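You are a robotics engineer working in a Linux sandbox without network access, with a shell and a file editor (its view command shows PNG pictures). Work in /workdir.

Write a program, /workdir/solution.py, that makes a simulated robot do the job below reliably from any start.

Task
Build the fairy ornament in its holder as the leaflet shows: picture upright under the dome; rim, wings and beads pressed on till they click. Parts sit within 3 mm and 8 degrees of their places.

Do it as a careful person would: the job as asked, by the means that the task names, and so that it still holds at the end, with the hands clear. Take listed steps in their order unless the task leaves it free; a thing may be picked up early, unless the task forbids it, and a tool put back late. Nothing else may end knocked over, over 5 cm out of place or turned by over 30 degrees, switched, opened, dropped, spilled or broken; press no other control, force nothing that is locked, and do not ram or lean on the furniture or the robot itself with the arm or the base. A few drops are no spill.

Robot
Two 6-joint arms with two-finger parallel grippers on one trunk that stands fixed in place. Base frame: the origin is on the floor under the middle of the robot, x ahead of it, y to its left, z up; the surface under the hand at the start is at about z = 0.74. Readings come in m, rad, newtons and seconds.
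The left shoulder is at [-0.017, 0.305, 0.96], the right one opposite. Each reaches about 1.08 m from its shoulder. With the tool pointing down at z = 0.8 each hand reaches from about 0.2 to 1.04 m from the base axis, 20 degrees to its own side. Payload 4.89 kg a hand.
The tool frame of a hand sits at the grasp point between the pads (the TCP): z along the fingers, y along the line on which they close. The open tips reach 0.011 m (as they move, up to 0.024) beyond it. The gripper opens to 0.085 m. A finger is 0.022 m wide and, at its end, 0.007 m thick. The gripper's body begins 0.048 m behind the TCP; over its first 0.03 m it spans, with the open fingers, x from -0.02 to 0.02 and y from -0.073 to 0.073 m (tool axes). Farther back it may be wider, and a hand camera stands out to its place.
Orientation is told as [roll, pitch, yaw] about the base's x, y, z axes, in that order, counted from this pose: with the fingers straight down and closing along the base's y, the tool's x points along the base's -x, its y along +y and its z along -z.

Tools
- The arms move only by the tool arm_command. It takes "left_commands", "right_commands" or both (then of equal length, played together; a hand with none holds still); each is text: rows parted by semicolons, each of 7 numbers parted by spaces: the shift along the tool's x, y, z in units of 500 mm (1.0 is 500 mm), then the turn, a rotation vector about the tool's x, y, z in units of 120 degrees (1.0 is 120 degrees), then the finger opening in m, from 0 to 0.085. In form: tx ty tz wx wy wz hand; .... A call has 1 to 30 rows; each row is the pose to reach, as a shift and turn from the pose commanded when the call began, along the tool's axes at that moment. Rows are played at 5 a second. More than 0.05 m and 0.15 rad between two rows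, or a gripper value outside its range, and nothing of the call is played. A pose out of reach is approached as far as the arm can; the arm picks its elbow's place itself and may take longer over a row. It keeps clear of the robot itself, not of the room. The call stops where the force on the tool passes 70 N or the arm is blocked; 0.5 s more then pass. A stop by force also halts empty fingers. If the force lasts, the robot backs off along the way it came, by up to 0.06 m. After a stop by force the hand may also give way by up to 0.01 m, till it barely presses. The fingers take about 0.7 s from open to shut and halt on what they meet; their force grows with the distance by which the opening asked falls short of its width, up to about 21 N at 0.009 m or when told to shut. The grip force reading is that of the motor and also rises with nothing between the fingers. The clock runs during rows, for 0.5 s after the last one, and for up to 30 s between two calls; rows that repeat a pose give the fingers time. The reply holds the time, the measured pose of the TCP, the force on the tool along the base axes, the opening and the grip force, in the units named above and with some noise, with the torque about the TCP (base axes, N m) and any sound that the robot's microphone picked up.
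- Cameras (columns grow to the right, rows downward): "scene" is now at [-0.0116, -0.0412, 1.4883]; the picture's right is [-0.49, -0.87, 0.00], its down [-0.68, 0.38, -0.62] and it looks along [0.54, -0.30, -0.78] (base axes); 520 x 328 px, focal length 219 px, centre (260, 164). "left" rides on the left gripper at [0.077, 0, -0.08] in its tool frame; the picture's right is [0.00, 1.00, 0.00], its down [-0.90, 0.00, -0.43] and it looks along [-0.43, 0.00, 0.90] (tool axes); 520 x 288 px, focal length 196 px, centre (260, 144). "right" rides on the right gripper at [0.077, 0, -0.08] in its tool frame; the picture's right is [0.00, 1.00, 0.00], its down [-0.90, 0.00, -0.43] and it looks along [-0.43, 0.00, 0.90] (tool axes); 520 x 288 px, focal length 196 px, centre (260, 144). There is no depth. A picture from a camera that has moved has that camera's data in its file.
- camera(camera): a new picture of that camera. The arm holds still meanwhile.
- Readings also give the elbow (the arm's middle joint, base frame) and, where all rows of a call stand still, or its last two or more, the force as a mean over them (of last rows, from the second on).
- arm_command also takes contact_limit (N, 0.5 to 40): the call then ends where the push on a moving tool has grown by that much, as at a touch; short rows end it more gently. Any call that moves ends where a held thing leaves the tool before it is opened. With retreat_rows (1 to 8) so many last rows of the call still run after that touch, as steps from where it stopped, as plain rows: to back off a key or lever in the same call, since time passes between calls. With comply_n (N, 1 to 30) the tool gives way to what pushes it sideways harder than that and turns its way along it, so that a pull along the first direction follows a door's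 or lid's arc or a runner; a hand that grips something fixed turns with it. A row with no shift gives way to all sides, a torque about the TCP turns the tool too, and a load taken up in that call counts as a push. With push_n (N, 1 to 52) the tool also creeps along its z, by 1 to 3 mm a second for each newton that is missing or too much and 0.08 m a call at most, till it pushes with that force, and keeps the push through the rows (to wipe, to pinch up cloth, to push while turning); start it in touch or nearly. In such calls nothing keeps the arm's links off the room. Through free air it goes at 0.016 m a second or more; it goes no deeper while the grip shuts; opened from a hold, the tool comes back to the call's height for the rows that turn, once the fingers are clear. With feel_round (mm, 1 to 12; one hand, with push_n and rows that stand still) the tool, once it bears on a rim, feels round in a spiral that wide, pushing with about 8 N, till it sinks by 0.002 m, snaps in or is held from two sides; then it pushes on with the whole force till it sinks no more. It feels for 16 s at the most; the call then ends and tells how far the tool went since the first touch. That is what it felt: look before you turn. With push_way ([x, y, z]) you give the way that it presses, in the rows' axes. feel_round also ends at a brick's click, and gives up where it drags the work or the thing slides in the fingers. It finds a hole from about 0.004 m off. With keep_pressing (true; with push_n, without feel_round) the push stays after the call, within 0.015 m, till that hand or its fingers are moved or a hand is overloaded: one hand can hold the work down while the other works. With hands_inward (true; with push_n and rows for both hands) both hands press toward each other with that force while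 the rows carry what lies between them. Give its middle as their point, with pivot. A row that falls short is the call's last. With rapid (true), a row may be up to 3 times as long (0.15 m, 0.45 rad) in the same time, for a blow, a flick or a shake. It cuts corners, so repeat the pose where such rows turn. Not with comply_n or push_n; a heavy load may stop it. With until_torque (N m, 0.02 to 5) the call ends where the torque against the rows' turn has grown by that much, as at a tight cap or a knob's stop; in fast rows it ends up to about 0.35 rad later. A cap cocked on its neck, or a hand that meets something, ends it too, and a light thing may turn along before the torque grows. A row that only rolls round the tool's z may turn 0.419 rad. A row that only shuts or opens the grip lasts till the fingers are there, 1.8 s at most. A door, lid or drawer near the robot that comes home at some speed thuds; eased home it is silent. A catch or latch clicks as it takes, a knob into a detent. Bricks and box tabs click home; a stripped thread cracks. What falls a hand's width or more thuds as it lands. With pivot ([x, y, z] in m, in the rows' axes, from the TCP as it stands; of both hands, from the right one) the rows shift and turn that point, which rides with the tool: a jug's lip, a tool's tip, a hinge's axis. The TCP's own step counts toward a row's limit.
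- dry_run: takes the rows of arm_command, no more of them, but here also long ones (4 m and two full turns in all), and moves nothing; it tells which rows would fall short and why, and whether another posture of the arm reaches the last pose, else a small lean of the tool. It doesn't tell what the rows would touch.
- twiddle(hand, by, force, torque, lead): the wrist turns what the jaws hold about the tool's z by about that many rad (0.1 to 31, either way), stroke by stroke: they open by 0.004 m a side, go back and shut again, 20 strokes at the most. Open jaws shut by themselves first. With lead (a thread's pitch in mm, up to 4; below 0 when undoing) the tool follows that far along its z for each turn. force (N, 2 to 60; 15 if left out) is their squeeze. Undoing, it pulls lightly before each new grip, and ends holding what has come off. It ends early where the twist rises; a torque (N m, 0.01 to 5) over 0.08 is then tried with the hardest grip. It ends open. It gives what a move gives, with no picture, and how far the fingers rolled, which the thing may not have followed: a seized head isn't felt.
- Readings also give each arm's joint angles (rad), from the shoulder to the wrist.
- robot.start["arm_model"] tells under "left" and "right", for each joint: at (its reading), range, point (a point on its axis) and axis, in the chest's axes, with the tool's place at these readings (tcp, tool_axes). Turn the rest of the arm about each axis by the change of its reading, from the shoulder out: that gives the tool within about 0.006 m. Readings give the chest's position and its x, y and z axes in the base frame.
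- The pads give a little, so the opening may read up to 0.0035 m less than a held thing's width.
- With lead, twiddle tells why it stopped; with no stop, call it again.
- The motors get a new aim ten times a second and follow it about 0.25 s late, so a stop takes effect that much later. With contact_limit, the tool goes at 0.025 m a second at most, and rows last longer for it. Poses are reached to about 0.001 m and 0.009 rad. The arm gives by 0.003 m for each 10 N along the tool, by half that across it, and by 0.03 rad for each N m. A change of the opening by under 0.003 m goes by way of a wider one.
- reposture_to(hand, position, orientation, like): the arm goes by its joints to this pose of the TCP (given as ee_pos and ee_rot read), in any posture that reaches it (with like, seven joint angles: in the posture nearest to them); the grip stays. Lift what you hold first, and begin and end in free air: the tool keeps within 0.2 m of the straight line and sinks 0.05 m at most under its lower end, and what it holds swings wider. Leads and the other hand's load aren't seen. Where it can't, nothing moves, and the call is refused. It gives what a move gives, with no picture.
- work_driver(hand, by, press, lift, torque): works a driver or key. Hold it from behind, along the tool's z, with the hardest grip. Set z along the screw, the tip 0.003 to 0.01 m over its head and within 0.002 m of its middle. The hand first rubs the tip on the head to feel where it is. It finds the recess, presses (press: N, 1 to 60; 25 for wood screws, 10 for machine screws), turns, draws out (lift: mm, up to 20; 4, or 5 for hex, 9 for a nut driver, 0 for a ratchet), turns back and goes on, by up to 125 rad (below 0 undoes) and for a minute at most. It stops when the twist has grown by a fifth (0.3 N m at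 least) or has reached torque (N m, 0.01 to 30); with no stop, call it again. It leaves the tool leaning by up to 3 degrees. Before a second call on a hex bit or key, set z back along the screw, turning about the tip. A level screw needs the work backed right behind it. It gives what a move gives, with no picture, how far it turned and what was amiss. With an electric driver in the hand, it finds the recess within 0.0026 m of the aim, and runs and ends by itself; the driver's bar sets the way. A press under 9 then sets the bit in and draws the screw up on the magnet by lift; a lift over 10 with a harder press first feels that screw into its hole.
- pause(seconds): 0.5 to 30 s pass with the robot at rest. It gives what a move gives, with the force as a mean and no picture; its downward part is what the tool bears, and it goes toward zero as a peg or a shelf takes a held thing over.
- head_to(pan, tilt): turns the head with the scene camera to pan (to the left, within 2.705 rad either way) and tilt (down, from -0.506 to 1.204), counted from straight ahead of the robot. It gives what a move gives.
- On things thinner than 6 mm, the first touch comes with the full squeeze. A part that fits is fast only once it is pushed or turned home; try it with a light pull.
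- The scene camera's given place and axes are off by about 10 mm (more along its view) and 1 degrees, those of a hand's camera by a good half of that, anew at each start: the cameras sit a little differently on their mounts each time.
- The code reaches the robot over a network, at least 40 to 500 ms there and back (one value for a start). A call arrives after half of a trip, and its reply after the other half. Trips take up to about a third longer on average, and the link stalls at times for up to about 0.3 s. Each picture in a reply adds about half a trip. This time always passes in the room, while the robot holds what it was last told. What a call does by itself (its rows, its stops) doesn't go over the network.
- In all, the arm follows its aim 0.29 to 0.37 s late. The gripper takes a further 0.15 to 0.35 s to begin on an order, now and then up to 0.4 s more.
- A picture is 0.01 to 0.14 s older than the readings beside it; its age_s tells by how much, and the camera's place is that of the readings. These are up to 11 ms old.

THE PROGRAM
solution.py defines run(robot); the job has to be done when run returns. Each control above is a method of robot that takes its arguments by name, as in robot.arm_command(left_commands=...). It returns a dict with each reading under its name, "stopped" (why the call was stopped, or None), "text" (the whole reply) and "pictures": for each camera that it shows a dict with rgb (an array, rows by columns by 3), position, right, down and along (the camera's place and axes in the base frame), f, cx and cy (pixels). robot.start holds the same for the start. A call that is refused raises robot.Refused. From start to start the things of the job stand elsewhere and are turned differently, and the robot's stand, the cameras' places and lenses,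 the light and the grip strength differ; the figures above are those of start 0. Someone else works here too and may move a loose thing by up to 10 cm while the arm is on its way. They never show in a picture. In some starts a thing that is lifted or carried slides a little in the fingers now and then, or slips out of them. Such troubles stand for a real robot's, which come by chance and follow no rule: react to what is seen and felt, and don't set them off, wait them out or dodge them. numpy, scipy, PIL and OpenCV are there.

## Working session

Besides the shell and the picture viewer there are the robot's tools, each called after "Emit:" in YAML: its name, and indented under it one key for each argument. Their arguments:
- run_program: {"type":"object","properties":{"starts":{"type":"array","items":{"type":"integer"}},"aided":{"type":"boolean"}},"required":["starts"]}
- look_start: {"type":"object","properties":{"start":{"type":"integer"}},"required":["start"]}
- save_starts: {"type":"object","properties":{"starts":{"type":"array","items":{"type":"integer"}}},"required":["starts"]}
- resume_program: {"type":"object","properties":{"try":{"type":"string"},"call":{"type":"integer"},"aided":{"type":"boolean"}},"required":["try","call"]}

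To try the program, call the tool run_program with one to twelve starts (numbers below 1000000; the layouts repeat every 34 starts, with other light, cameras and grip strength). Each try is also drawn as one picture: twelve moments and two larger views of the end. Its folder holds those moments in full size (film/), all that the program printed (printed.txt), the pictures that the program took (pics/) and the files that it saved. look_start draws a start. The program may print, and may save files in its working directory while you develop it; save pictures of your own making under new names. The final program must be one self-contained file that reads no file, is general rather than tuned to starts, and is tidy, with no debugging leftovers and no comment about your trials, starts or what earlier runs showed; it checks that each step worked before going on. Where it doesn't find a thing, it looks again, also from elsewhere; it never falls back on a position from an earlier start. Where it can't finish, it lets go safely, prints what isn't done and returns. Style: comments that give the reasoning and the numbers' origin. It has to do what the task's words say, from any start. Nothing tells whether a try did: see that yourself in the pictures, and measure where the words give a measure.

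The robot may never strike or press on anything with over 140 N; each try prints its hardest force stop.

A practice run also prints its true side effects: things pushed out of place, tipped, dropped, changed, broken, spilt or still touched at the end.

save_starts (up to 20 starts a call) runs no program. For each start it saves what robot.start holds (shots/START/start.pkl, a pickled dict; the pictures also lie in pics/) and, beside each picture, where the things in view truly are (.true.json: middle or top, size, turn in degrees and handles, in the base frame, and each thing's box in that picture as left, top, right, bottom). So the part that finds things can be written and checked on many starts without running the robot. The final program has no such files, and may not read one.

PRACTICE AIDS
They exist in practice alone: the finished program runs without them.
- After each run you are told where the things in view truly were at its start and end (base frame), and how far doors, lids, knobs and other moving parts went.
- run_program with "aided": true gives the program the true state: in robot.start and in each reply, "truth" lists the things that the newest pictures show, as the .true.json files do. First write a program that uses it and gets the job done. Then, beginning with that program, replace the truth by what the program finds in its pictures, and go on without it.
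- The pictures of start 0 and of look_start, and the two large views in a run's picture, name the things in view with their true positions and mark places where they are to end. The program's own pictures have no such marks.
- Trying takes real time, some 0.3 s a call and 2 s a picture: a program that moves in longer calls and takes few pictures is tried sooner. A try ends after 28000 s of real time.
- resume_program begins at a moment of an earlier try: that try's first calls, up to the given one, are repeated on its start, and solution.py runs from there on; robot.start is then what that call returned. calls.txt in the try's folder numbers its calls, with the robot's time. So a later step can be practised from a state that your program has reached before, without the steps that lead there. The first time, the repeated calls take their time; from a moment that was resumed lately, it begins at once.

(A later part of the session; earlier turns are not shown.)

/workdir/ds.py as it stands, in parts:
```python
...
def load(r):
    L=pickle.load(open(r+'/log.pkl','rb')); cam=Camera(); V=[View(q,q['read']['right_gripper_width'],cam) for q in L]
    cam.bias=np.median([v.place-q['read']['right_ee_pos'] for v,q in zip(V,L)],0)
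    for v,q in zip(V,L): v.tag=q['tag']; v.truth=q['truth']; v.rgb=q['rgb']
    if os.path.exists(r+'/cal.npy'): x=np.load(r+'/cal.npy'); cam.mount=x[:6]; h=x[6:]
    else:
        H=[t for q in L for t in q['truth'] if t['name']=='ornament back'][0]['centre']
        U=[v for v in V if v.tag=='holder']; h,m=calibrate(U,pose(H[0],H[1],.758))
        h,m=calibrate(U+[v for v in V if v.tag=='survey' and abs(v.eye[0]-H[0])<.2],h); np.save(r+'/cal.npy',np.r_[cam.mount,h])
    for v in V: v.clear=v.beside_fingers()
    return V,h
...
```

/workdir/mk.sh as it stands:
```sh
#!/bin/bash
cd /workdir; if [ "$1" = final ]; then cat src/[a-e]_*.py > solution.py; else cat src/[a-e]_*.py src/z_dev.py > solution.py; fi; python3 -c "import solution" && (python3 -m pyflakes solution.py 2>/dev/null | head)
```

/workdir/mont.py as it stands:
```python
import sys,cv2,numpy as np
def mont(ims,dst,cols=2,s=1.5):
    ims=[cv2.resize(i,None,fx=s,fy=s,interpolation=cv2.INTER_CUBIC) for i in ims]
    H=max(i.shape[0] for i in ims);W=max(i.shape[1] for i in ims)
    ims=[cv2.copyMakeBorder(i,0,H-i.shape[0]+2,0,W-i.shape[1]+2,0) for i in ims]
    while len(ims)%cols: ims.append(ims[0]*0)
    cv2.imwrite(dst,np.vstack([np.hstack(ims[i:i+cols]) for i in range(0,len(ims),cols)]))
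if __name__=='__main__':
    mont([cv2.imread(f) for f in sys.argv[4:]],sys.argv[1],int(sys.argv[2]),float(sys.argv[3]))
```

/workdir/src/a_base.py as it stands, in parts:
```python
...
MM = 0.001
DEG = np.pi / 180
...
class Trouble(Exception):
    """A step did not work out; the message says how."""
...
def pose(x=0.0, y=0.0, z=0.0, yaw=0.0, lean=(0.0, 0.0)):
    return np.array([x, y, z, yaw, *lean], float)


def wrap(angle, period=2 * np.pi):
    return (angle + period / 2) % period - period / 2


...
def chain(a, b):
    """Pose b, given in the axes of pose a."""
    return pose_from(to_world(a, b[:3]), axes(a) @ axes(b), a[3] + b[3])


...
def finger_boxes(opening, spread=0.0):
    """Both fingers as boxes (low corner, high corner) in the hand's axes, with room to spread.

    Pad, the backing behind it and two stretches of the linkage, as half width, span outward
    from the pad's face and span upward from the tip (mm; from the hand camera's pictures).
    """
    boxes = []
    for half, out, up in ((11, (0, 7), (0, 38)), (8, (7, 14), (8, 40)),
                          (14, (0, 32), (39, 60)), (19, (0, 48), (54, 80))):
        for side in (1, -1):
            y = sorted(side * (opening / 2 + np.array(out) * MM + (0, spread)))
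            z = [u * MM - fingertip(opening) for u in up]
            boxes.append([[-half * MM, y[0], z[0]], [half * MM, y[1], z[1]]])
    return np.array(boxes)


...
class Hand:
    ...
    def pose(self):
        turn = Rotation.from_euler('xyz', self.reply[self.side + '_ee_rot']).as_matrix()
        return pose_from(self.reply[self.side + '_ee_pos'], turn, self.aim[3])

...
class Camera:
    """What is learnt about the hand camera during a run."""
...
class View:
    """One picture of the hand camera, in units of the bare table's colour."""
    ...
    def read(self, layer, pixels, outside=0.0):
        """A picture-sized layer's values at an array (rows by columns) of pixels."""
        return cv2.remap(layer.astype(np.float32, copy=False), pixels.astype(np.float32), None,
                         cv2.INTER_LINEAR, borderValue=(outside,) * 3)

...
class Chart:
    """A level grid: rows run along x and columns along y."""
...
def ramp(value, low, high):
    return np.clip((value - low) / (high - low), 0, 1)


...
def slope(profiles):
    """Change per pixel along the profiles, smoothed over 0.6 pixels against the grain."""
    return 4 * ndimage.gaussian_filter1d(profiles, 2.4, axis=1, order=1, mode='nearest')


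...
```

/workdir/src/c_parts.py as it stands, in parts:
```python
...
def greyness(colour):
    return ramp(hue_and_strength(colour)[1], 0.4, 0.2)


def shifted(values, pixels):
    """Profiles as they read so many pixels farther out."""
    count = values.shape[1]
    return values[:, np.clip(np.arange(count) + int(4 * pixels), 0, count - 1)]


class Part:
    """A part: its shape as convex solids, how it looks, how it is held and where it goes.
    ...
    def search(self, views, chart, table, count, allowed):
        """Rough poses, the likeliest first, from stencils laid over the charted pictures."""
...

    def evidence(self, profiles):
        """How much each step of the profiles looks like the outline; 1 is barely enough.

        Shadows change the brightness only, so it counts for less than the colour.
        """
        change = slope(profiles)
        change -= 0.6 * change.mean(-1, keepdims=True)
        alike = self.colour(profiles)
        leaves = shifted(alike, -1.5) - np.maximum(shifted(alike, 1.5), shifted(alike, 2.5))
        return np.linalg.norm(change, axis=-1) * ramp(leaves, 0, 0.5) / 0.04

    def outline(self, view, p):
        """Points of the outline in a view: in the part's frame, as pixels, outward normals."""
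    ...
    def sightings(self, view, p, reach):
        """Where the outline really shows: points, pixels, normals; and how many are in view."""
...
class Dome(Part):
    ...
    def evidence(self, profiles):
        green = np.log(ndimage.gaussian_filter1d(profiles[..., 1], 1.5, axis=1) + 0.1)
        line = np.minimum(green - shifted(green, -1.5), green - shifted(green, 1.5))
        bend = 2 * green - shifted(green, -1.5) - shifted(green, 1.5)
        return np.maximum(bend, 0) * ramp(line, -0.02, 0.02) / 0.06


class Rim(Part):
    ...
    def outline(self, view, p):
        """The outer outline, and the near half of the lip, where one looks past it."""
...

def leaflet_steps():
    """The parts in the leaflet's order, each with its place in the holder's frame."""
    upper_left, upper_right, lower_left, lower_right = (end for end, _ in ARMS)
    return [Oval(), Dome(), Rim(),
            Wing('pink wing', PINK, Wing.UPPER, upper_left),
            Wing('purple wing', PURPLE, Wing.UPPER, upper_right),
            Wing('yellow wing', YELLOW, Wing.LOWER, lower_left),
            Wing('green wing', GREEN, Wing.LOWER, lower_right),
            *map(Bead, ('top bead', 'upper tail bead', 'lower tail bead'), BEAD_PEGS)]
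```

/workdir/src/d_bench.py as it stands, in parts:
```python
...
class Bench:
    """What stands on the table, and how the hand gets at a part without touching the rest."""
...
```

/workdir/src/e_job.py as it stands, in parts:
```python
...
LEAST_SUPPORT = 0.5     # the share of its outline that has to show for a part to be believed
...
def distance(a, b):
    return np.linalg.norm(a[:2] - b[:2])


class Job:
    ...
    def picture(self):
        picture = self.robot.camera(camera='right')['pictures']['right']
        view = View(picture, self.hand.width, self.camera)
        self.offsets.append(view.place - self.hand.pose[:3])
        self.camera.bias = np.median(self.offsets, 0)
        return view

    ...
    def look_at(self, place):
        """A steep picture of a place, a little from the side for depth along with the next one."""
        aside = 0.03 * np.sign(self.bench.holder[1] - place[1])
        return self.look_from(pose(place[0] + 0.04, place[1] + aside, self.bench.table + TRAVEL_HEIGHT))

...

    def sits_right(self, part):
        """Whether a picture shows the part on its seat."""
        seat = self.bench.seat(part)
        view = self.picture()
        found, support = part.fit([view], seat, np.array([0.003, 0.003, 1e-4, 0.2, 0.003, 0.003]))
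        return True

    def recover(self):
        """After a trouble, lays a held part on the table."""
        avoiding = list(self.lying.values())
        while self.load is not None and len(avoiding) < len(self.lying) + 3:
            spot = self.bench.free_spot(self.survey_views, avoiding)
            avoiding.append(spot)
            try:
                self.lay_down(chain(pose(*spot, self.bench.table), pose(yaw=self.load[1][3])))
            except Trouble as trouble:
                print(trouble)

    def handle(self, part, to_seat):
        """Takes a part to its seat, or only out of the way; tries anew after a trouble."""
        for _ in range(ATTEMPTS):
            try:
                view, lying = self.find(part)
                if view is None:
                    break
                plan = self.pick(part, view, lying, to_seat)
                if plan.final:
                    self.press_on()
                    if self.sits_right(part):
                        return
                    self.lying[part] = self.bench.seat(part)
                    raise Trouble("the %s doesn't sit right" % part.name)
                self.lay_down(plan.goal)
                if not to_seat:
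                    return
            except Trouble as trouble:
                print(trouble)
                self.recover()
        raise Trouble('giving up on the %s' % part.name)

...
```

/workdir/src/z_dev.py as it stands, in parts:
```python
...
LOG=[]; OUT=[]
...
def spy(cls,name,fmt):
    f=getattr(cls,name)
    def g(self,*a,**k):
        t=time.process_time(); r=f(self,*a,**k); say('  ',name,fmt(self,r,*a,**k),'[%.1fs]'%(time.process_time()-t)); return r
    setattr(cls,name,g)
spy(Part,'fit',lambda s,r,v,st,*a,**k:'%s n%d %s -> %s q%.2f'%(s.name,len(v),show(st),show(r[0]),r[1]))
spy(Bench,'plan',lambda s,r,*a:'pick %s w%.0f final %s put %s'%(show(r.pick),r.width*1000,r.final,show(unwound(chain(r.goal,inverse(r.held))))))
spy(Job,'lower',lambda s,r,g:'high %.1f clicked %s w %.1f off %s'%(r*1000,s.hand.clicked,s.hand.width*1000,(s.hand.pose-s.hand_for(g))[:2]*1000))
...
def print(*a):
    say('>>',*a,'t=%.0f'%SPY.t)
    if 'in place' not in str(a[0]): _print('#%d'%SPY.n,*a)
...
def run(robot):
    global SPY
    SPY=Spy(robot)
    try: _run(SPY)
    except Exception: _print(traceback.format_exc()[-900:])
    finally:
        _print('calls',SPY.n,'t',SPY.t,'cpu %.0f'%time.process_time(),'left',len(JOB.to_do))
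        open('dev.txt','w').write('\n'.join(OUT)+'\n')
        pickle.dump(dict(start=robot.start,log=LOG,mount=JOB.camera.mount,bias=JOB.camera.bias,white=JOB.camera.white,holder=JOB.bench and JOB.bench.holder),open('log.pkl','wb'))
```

View /workdir/runs/010_start9/film.png

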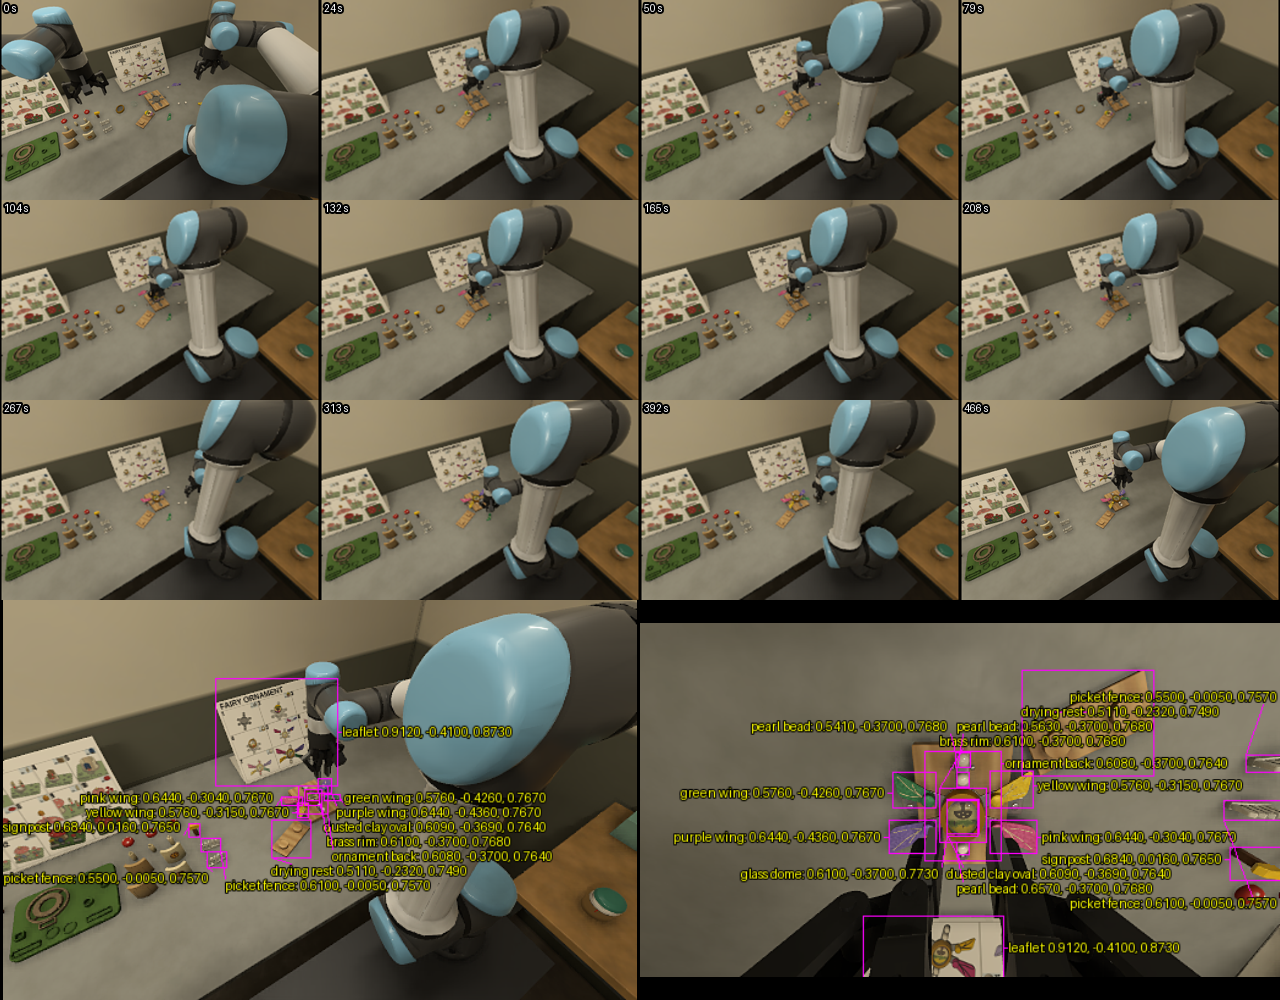

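```bash
cd /workdir && grep -v picture runs/010_start9/dev.txt | cut -c1-190 | sed 's/ \[0\.[0-9]s\]//' | head -150
```

```text
   measure_holder (609.6 -370.2 757.4|0.0|0.0 0.0) mount [ 2.2 -2.   0.7 -2.1 -4.3  2.7] foot (821.6 -412.2 739.4|0.0|0.0 0.0) [3.2s]
   note_parts oval(527.6 -266.2 757.4|40.0|0.0 0.0) dome(665.6 -224.2 739.4|20.0|0.0 0.0) rim(667.6 -122.2 739.4|140.0|0.0 0.0) pink w(727.6 -292.2 739.4|220.0|0.0 0.0) purple(667.6 -618.2 7
   fit oval n1 (532.1 -261.7 739.4|40.0|0.0 0.0) -> (527.8 -265.0 755.8|37.7|3.7 -1.7) q0.92
   fit oval n1 (527.6 -266.2 757.4|40.0|0.0 0.0) -> (527.5 -265.5 757.2|39.0|-0.1 -1.9) q0.92
   plan pick (526.7 -265.4 780.8|39.0|-0.1 -1.9) w42 final True put (609.6 -370.2 784.0|0.0|-0.0 0.0)
   fit oval n2 (527.5 -265.5 757.2|39.0|-0.1 -1.9) -> (527.5 -265.4 757.3|37.6|1.9 2.0) q0.89
   fit oval n1 (527.5 -265.4 757.4|37.6|0.0 0.0) -> (527.5 -265.5 757.4|37.8|-0.0 0.0) q0.82
   plan pick (527.5 -265.5 781.0|37.8|-0.0 0.0) w42 final True put (609.6 -370.2 784.0|0.0|-0.0 0.0)
   pick held (-0.0 0.0 -23.5|-0.1|-0.1 0.0) w 42.0
   fit oval n1 (-0.0 0.0 -23.5|-0.1|-0.1 0.0) -> (0.5 0.0 -23.5|-0.3|-0.1 0.1) q0.85
   fit oval n1 (-0.0 0.0 -23.5|-0.1|-0.1 0.0) -> (0.3 -0.0 -23.3|-0.2|-0.1 0.7) q0.89
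    #49 TOUCH
   lower high -0.1 clicked False w 42.0 off [0.7 0.9]
   fit oval n1 (609.6 -370.2 760.4|0.0|-0.0 0.0) -> (609.4 -369.6 760.4|-5.8|0.0 -0.0) q0.53
>> the oval is in place t=108
   fit dome n1 (665.6 -224.2 739.4|30.0|0.0 0.0) -> (665.8 -224.0 739.4|26.4|-0.5 -0.4) q1.00
   fit dome n1 (664.1 -225.7 746.4|30.0|0.0 0.0) -> (665.0 -225.4 743.6|32.8|-10.7 -1.1) q1.00
   fit dome n1 (659.6 -225.7 754.4|10.0|0.0 0.0) -> (664.0 -226.8 749.1|40.6|-19.0 -2.0) q1.00
   plan pick (665.6 -223.8 763.0|26.4|-0.5 -0.4) w42 final True put (609.6 -370.2 790.0|0.0|-0.0 0.0)
   fit dome n2 (665.8 -224.0 739.4|26.4|-0.5 -0.4) -> (665.7 -224.2 739.8|27.0|-1.4 -0.3) q1.00
   fit dome n1 (665.7 -224.2 739.4|27.0|0.0 0.0) -> (665.9 -224.1 739.4|26.8|-0.0 -0.0) q1.00
   plan pick (665.9 -224.1 763.0|26.8|-0.0 -0.0) w42 final True put (609.6 -370.2 790.0|0.0|-0.0 0.0)
   pick held (-1.1 0.0 -23.5|-0.2|0.4 0.0) w 42.0
   fit dome n1 (-1.1 0.0 -23.5|-0.2|0.4 0.0) -> (-0.9 -0.0 -23.5|-1.4|0.4 -0.0) q0.76
   fit dome n1 (-1.1 0.0 -23.5|-0.2|0.4 0.0) -> (-1.6 0.2 -22.2|0.7|0.3 0.3) q0.76
    #68 TOUCH
   lower high 0.0 clicked False w 42.0 off [-0.2 -0.1]
   fit dome n1 (609.6 -370.2 766.4|0.0|-0.0 0.0) -> (609.6 -369.7 766.4|0.2|-0.0 -0.0) q0.97
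>> the dome is in place t=142
   fit rim n1 (669.1 -122.2 739.4|140.0|0.0 0.0) -> (668.7 -123.0 740.2|142.2|2.3 2.7) q0.99
   plan pick (669.9 -124.0 764.1|-37.8|2.3 2.7) w55 final True put (609.6 -370.2 784.3|0.0|-0.0 0.0)
   fit rim n2 (668.7 -123.0 740.2|142.2|2.3 2.7) -> (669.5 -123.0 739.1|138.0|0.2 -1.5) q0.99
   fit rim n1 (669.5 -123.0 739.4|138.0|0.0 0.0) -> (669.1 -122.9 739.4|138.2|-0.0 -0.0) q1.00
   plan pick (669.1 -122.9 763.3|-41.8|-0.0 -0.0) w55 final True put (609.6 -370.2 784.3|0.0|-0.0 0.0)
   pick held (-0.0 0.0 -25.0|-0.2|0.1 -0.0) w 54.8
   fit rim n1 (-0.0 0.0 -25.0|-0.2|0.1 -0.0) -> (0.5 0.0 -24.9|0.3|0.1 -0.1) q0.84
   fit rim n1 (-0.0 0.0 -25.0|-0.2|0.1 -0.0) -> (-0.1 -0.0 -24.3|0.9|0.1 -0.7) q0.97
    #87 heard: snap; TOUCH
   lower high 0.7 clicked True w 54.8 off [-0.   0.2]
   fit rim n1 (609.6 -370.2 760.4|0.0|-0.0 0.0) -> (609.9 -369.6 760.4|-0.6|0.0 -0.1) q0.92
>> the rim is in place t=176
   fit pink wing n1 (727.6 -293.7 739.4|220.0|0.0 0.0) -> (728.7 -293.7 737.0|219.4|-1.2 0.9) q1.00
   fit pink wing n1 (754.6 -344.7 739.4|60.0|0.0 0.0) -> (756.4 -345.8 738.3|60.9|-13.4 28.0) q0.36
   fit pink wing n1 (736.6 -362.7 739.4|20.0|0.0 0.0) -> (737.9 -360.7 740.4|22.7|4.6 -2.0) q0.29
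   plan pick (729.1 -293.1 766.2|-65.6|-1.2 0.9) w16 final True put (627.8 -327.7 789.6|75.0|-0.0 0.0) [1.2s]
   fit pink wing n2 (728.7 -293.7 737.0|219.4|-1.2 0.9) -> (728.2 -293.8 738.8|219.6|-0.5 0.1) q1.00
   fit pink wing n1 (728.2 -293.8 739.4|219.6|0.0 0.0) -> (728.1 -294.0 739.4|219.6|-0.0 -0.0) q1.00
   plan pick (728.1 -294.0 768.6|-65.4|-0.0 -0.0) w16 final True put (627.8 -327.7 789.6|75.0|-0.0 0.0) [1.0s]
   pick held (0.4 0.0 -29.3|-75.2|0.1 -0.1) w 15.1 [2.9s]
   fit pink wing n1 (0.4 0.0 -29.3|-75.2|0.1 -0.1) -> (1.1 0.0 -29.3|-74.3|0.1 -0.1) q0.75
   fit pink wing n1 (0.4 0.0 -29.3|-75.2|0.1 -0.1) -> (0.8 0.0 -28.9|-74.3|0.2 0.0) q0.75
    #108 heard: snap; TOUCH
   lower high -0.4 clicked True w 15.1 off [ 0.2 -0.1]
   fit pink wing n1 (627.8 -327.7 760.4|0.0|-0.0 0.0) -> (627.4 -327.2 760.4|-0.8|-0.0 0.0) q0.92
>> the pink wing is in place t=218
   fit purple wing n1 (667.6 -618.2 739.4|130.0|0.0 0.0) -> (666.1 -617.7 735.8|126.4|1.2 -0.6) q1.00
   fit purple wing n1 (702.1 -573.2 739.4|290.0|0.0 0.0) -> (705.9 -572.7 738.6|284.5|18.4 24.4) q0.34
   fit purple wing n1 (693.1 -552.2 739.4|320.0|0.0 0.0) -> (691.8 -554.8 738.2|322.6|3.4 6.8) q0.31
   plan pick (665.8 -618.3 765.0|51.4|1.2 -0.6) w16 final True put (627.8 -412.7 789.6|-75.0|-0.0 0.0)
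   fit purple wing n2 (666.1 -617.7 735.8|126.4|1.2 -0.6) -> (665.3 -617.3 738.7|125.9|0.3 0.6) q1.00
   fit purple wing n1 (665.3 -617.3 739.4|125.9|0.0 0.0) -> (665.2 -617.3 739.4|126.1|-0.0 0.0) q1.00
   plan pick (665.2 -617.3 768.6|51.1|-0.0 0.0) w16 final True put (627.8 -412.7 789.6|-75.0|-0.0 0.0)
   pick held (-0.5 0.0 -28.3|-285.1|-0.2 0.2) w 15.2 [2.4s]
   fit purple wing n1 (-0.5 0.0 -28.3|-285.1|-0.2 0.2) -> (-0.2 -0.0 -28.3|-285.5|-0.2 0.2) q0.80
   fit purple wing n1 (-0.5 0.0 -28.3|-285.1|-0.2 0.2) -> (-0.3 -0.0 -28.1|-285.7|-0.2 0.5) q0.75
    #130 heard: snap; TOUCH
   lower high -0.1 clicked True w 15.2 off [0.1 0.2]
   fit purple wing n1 (627.8 -412.7 760.4|0.0|-0.0 0.0) -> (627.2 -412.5 760.4|0.4|0.0 -0.0) q0.96
>> the purple wing is in place t=262
   fit yellow wing n1 (430.1 -605.7 739.4|130.0|0.0 0.0) -> (428.6 -606.6 738.5|134.9|-0.1 2.1) q1.00
   fit yellow wing n1 (413.6 -637.2 739.4|300.0|0.0 0.0) -> (413.3 -635.4 737.4|292.6|-1.1 22.0) q0.42
   fit yellow wing n1 (424.1 -653.7 739.4|340.0|0.0 0.0) -> (421.1 -644.8 738.3|335.9|29.2 -8.5) q0.29
   plan pick (429.7 -606.6 767.7|59.9|-0.1 2.1) w16 final True put (588.4 -329.7 789.6|-75.0|-0.0 0.0)
   fit yellow wing n2 (428.6 -606.6 738.5|134.9|-0.1 2.1) -> (428.5 -606.0 739.3|135.0|-1.4 2.6) q1.00
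   fit yellow wing n1 (428.5 -606.0 739.4|135.0|0.0 0.0) -> (428.7 -605.7 739.4|135.2|-0.0 0.0) q1.00
   plan pick (428.7 -605.7 768.6|60.2|-0.0 0.0) w16 final True put (588.4 -329.7 789.6|-75.0|-0.0 0.0)
   pick held (-0.1 0.0 -30.2|-284.9|0.0 0.0) w 15.1 [1.9s]
   fit yellow wing n1 (-0.1 0.0 -30.2|-284.9|0.0 0.0) -> (-0.2 0.3 -30.2|-284.7|0.0 0.0) q1.00
   fit yellow wing n1 (-0.1 0.0 -30.2|-284.9|0.0 0.0) -> (-0.4 0.3 -29.8|-284.8|0.2 0.6) q1.00
    #152 heard: snap; TOUCH
   lower high 0.1 clicked True w 15.1 off [ 0.5 -0.5]
   fit yellow wing n1 (588.4 -329.7 760.4|0.0|-0.0 0.0) -> (588.9 -330.2 760.4|-0.2|0.0 -0.0) q0.99
>> the yellow wing is in place t=305
   fit green wing n1 (455.6 -384.2 739.4|250.0|0.0 0.0) -> (456.3 -382.9 739.9|254.0|-0.7 0.6) q1.00
   fit green wing n1 (428.6 -363.2 739.4|90.0|0.0 0.0) -> (425.0 -361.5 738.7|90.2|-4.8 13.5) q0.44
   fit green wing n1 (424.1 -343.7 739.4|60.0|0.0 0.0) -> (424.5 -343.9 739.4|58.3|0.7 -0.6) q0.33
   plan pick (456.6 -382.5 769.1|-31.0|-0.7 0.6) w16 final True put (588.4 -410.7 789.6|75.0|-0.0 0.0)
   fit green wing n2 (456.3 -382.9 739.9|254.0|-0.7 0.6) -> (456.3 -382.6 740.1|254.1|0.2 1.0) q1.00
   fit green wing n1 (456.3 -382.6 739.4|254.1|0.0 0.0) -> (456.6 -382.6 739.4|254.1|0.0 0.0) q1.00
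   plan pick (456.6 -382.6 768.6|-30.9|0.0 0.0) w16 final True put (588.4 -410.7 789.6|75.0|-0.0 0.0)
   pick held (0.5 0.0 -29.0|-75.1|0.0 -0.1) w 15.5 [2.2s]
   fit green wing n1 (0.5 0.0 -29.0|-75.1|0.0 -0.1) -> (0.9 -0.4 -29.0|-75.9|0.0 -0.1) q0.92
   fit green wing n1 (0.5 0.0 -29.0|-75.1|0.0 -0.1) -> (0.9 -0.3 -29.3|-75.6|0.1 0.7) q0.91
    #174 TOUCH
   lower high 5.1 clicked False w 15.4 off [0.4 0.4]
    #175 the right tool went since the first touch: [0.0005, 0.0005, -0.0008]; heard: snap; stopped in row 3 (right hand): it sank and bears again, or is held from two sides; the commanded p
   fit green wing n1 (588.4 -410.7 760.4|0.0|-0.0 0.0) -> (589.1 -409.7 760.4|0.6|-0.0 0.0) q0.99
>> the green wing is in place t=348
   fit top bead n1 (679.6 -516.2 739.4|10.0|0.0 0.0) -> (679.4 -517.3 738.6|4.4|0.0 -0.0) q1.00
   plan pick (679.4 -517.3 766.7|4.4|0.0 -0.0) w15 final True put (657.0 -370.2 788.4|0.0|-0.0 0.0) [1.3s]
   fit top bead n2 (679.4 -517.3 738.6|4.4|0.0 -0.0) -> (678.8 -516.8 740.9|-1.4|0.0 -0.0) q0.94
   fit top bead n1 (678.8 -516.8 739.4|-1.4|0.0 0.0) -> (679.6 -516.8 739.4|-1.4|-0.0 0.0) q1.00
   plan pick (679.6 -516.8 767.4|-1.4|-0.0 0.0) w15 final True put (657.0 -370.2 788.4|0.0|-0.0 0.0) [1.2s]
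   pick held (0.3 0.0 -28.4|-0.1|0.1 -0.1) w 15.4 [3.0s]
   fit top bead n1 (0.3 0.0 -28.4|-0.1|0.1 -0.1) -> (-4.9 -0.1 -28.4|-0.1|0.1 -0.1) q0.10
   fit top bead n1 (0.3 0.0 -28.4|-0.1|0.1 -0.1) -> (-3.8 -0.1 -31.7|-0.6|0.2 -0.1) q0.25
    #193 heard: snap; TOUCH
   lower high -0.1 clicked True w 15.4 off [-0.1 -0.3]
   fit top bead n1 (657.0 -370.2 760.4|0.0|-0.0 0.0) -> (657.4 -370.3 760.4|-0.8|0.0 0.0) q1.00
>> the top bead is in place t=384
   fit upper tail bead n1 (483.6 -534.2 739.4|10.0|0.0 0.0) -> (484.3 -534.4 738.6|9.1|-0.0 0.0) q1.00
   fit upper tail bead n1 (501.6 -487.7 739.4|10.0|0.0 0.0) -> (502.6 -487.3 738.7|5.4|0.0 -0.0) q1.00
   plan pick (502.6 -487.3 766.8|20.4|0.0 -0.0) w15 final True put (562.2 -370.2 788.4|0.0|-0.0 0.0) [1.1s]
   fit upper tail bead n2 (502.6 -487.3 738.7|5.4|0.0 -0.0) -> (502.2 -487.0 740.4|3.0|0.0 -0.0) q0.94
   fit upper tail bead n1 (502.2 -487.0 739.4|3.0|0.0 0.0) -> (502.7 -486.9 739.4|3.0|-0.0 0.0) q0.88
   plan pick (502.7 -486.9 767.4|18.0|-0.0 0.0) w15 final True put (562.2 -370.2 788.4|0.0|-0.0 0.0) [1.2s]
   pick held (-0.7 0.0 -27.5|-0.1|0.2 0.0) w 15.4 [3.0s]
   fit upper tail bead n1 (-0.7 0.0 -27.5|-0.1|0.2 0.0) -> (0.8 -0.0 -27.5|-0.1|0.2 0.0) q0.40
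   fit upper tail bead n1 (-0.7 0.0 -27.5|-0.1|0.2 0.0) -> (0.1 -0.0 -26.7|0.6|0.2 0.0) q0.45
    #214 heard: snap; TOUCH
   lower high -0.1 clicked True w 15.4 off [ 0.8 -0.1]
   fit upper tail bead n1 (562.2 -370.2 760.4|0.0|-0.0 0.0) -> (563.3 -370.0 760.4|0.3|-0.0 0.0) q1.00
>> the upper tail bead is in place t=423
   fit lower tail bead n1 (483.6 -533.7 739.4|10.0|0.0 0.0) -> (484.7 -533.4 738.4|4.2|-0.0 -0.0) q1.00
   plan pick (484.7 -533.4 766.4|4.2|-0.0 -0.0) w15 final True put (540.2 -370.2 788.4|0.0|-0.0 0.0) [1.1s]
   fit lower tail bead n2 (484.7 -533.4 738.4|4.2|-0.0 -0.0) -> (484.3 -533.0 740.4|1.6|-0.0 0.0) q1.00
   fit lower tail bead n1 (484.3 -533.0 739.4|1.6|0.0 0.0) -> (484.9 -533.0 739.4|1.6|-0.0 0.0) q1.00
   plan pick (484.9 -533.0 767.4|1.6|-0.0 0.0) w15 final True put (540.2 -370.2 788.4|0.0|-0.0 0.0) [1.2s]
   pick held (-0.8 0.0 -28.6|0.1|0.4 0.2) w 15.4 [2.8s]
   fit lower tail bead n1 (-0.8 0.0 -28.6|0.1|0.4 0.2) -> (0.5 -0.1 -28.6|-0.2|0.4 0.2) q0.50
   fit lower tail bead n1 (-0.8 0.0 -28.6|0.1|0.4 0.2) -> (0.0 -0.0 -28.0|-2.4|0.4 0.2) q0.50
    #238 heard: snap; TOUCH
   lower high 0.2 clicked True w 15.4 off [0.9 0.5]
   fit lower tail bead n1 (540.2 -370.2 760.4|0.0|-0.0 0.0) -> (541.2 -370.0 760.4|0.1|0.0 0.0) q1.00
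>> the lower tail bead is in place t=464
```

```bash
cd /workdir && cat > lg.py <<'E'
from ds import *
class Run:
    def __init__(s,r):
        d=pickle.load(open(glob.glob('runs/'+r+'*')[-1]+'/log.pkl','rb')); s.d=d; s.log=d['log']; s.cam=Camera(); s.cam.mount,s.cam.bias,s.cam.white=d['mount'],d['bias'],d['white']; s.holder=d['holder']
        s.pics=[k+1 for k,l in enumerate(s.log) if l[0]=='camera']
    def reply(s,n):
        while 'right_gripper_width' not in s.log[n-1][2]: n-=1
        return s.log[n-1][2]
    def view(s,n):
        q=s.log[n-1][2]['pictures']['right']; v=View(q,s.reply(n)['right_gripper_width'],s.cam); v.rgb=q['rgb']; v.truth=s.log[n-1][2].get('truth'); v.n=n; return v
    def before(s,n): return max(k for k in s.pics if k<=n)
    def after(s,n): return min(k for k in s.pics if k>=n)
def crop(v,m,size,out=300):
    m=np.round(m).astype(int); return cv2.resize(cv2.copyMakeBorder(v.rgb[...,::-1],300,300,300,300,0)[m[1]+300-size:m[1]+300+size,m[0]+300-size:m[0]+300+size],(out,out),interpolation=cv2.INTER_CUBIC),m
def draw(part,v,p,size=None,out=300):
    P,u,n=part.outline(v,p); _,f,_,_=part.sightings(v,p,1.5); size=size or int(np.ptp(u,axis=0).max()*.6+10)
    im,m=crop(v,(u.min(0)+u.max(0))/2,size,out); k=out/2/size
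    for pts,c in((u,(0,0,255)),(f,(255,255,0))):
        for q in ((pts-m+size+.5)*k).astype(int):
            if (q>=0).all(): im[q[1]:q[1]+2,q[0]:q[0]+2]=c
    return im
PARTS={p.name:p for p in leaflet_steps()}
E
cat > t15.py <<'E'
from lg import *
R=Run('010_start9'); ims=[]
for n,name,held in((49,'oval',pose(.0003,0,-.0235)),(68,'dome',pose(-.001,0,-.0235)),(108,'pink wing',pose(.0008,0,-.029,-74.3*DEG)),(174,'green wing',pose(.0009,0,-.029,-75.9*DEG)),(193,'top bead',pose(.0003,0,-.0284)),(214,'top bead',pose(0,0,-.0275)),(238,'top bead',pose(0,0,-.0286))):
    v=R.view(R.before(n)); ims.append(draw(PARTS[name],v,chain(v.hand,held)))
v=R.view(R.after(49)); ims.append(draw(PARTS['oval'],v,chain(R.holder,PARTS['oval'].place)))
mont(ims,'v/a.png',4,1)
E
python3 t15.py
```

```text
(no output)
```

View /workdir/v/a.png

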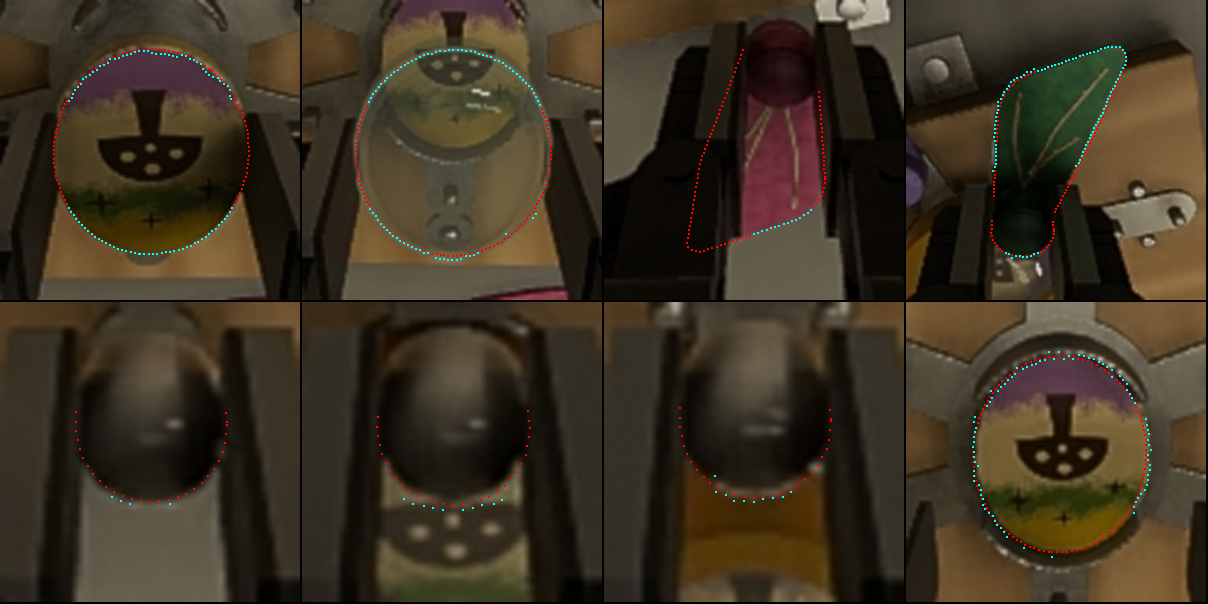

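```bash
cd /workdir && python3 - <<'E'
c=open('src/c_parts.py').read()
i=c.index('    def evidence(self, profiles):\n        darkens'); j=c.index('def leaflet_steps')
c=c[:i]+'''    def evidence(self, profiles):
        """In the open it is lighter than its ground; in the fingers' shadow, much darker."""
        light = profiles.mean(-1)
        darkens = -slope(np.log(light + 0.1))
        colours = slope(abs(profiles[..., 0] - profiles[..., 2]))
        lit = np.maximum(darkens, colours) * shifted(greyness(profiles), -1.5)
        shaded = -darkens * ramp(np.maximum(shifted(light, -1.5), shifted(light, -4)), 0.5, 0.35)
        return np.maximum(np.maximum(lit, shaded), 0) / 0.04


'''+c[j:]
open('src/c_parts.py','w').write(c)
e=open('src/e_job.py').read()
i=e.index('    def sits_right'); j=e.index('    def recover')
e=e[:i]+'''    def shows_on_seat(self, part, view):
        """Whether a picture shows the part within the task's 3 mm and 8 degrees of its seat."""
        seat = self.bench.seat(part)
        found, support = part.fit([view], seat, np.array([0.003, 0.003, 1e-4, 0.04, 0.003, 0.003]))
        if isinstance(part, Oval):
            # Its outline is the same upside down, but its colours are not.
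            rough = part.search([view], Chart(seat, 0.04, MM), seat[2], 1, True)
            if not any(distance(p, seat) < 0.008 and abs(wrap(p[3] - seat[3])) < 45 * DEG for p in rough):
                return False
        return (support > LEAST_SUPPORT - 0.15 and distance(found, seat) < 2.5 * MM
                and abs(found[3] - seat[3]) < 7 * DEG)

    def check_seated(self, part):
        self.lying[part] = self.bench.seat(part)
        if not (self.shows_on_seat(part, self.picture())
                or self.shows_on_seat(part, self.look_at(self.lying[part]))):
            raise Trouble("the %s doesn't sit right" % part.name)

'''+e[j:]
e=e.replace('''                    if self.sits_right(part):
                        return
                    self.lying[part] = self.bench.seat(part)
                    raise Trouble("the %s doesn't sit right" % part.name)
''','''                    self.check_seated(part)
                    return
''')
open('src/e_job.py','w').write(e)
z=open('src/z_dev.py').read()
z=z.replace("spy(Bench,'plan'","""FITS=[]; _fit=Part.fit
def fit(s,v,st,give,frame=None,*a,**k):
    r=_fit(s,v,st,give,frame,*a,**k); FITS.append((SPY.n,s.name,st,r[0],frame,r[1])); return r
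Part.fit=fit
spy(Job,'shows_on_seat',lambda s,r,*a:r)
spy(Bench,'plan'""",1).replace("log=LOG,","log=LOG,fits=FITS,")
open('src/z_dev.py','w').write(z)
E
cat > t15.py <<'E'
from lg import *
R=Run('010_start9')
for n,name,held in((193,'top bead',pose(.0003,0,-.0284)),(214,'top bead',pose(0,0,-.0275)),(238,'top bead',pose(0,0,-.0286))):
    v=R.view(R.before(n)); p,q=PARTS[name].fit([v],held,np.array([0.003, 0.0005, 1e-4, 0.1, 0.003, 0.003]),v.hand); print(p*1000,q)
j=Job.__new__(Job); j.bench=Bench(R.holder)
for n in (49,68): print(j.shows_on_seat(PARTS['oval'],R.view(R.after(n))))
for n,name,st,p,fr,q in R.d.get('fits',[]): pass
v=R.view(R.after(177)); print(PARTS['top bead'].fit([v],pose(.6796,-.5162,.7394),np.array([0.01, 0.01, 0.004, 0.5, .001,.001])))
E
python3 t15.py; ./mk.sh
```

```text
[  0.28  -0.05 -28.4    2.87   0.01   0.  ] 0.55
[ -0.86  -0.06 -27.5   -0.82   0.02  -0.  ] 0.55
[ -1.16  -0.06 -28.6    0.83   0.02  -0.01] 0.55
True
False
(array([ 0.68, -0.52,  0.74, -0.1 , -0.  ,  0.  ]), np.float64(0.9705882352941176))
```

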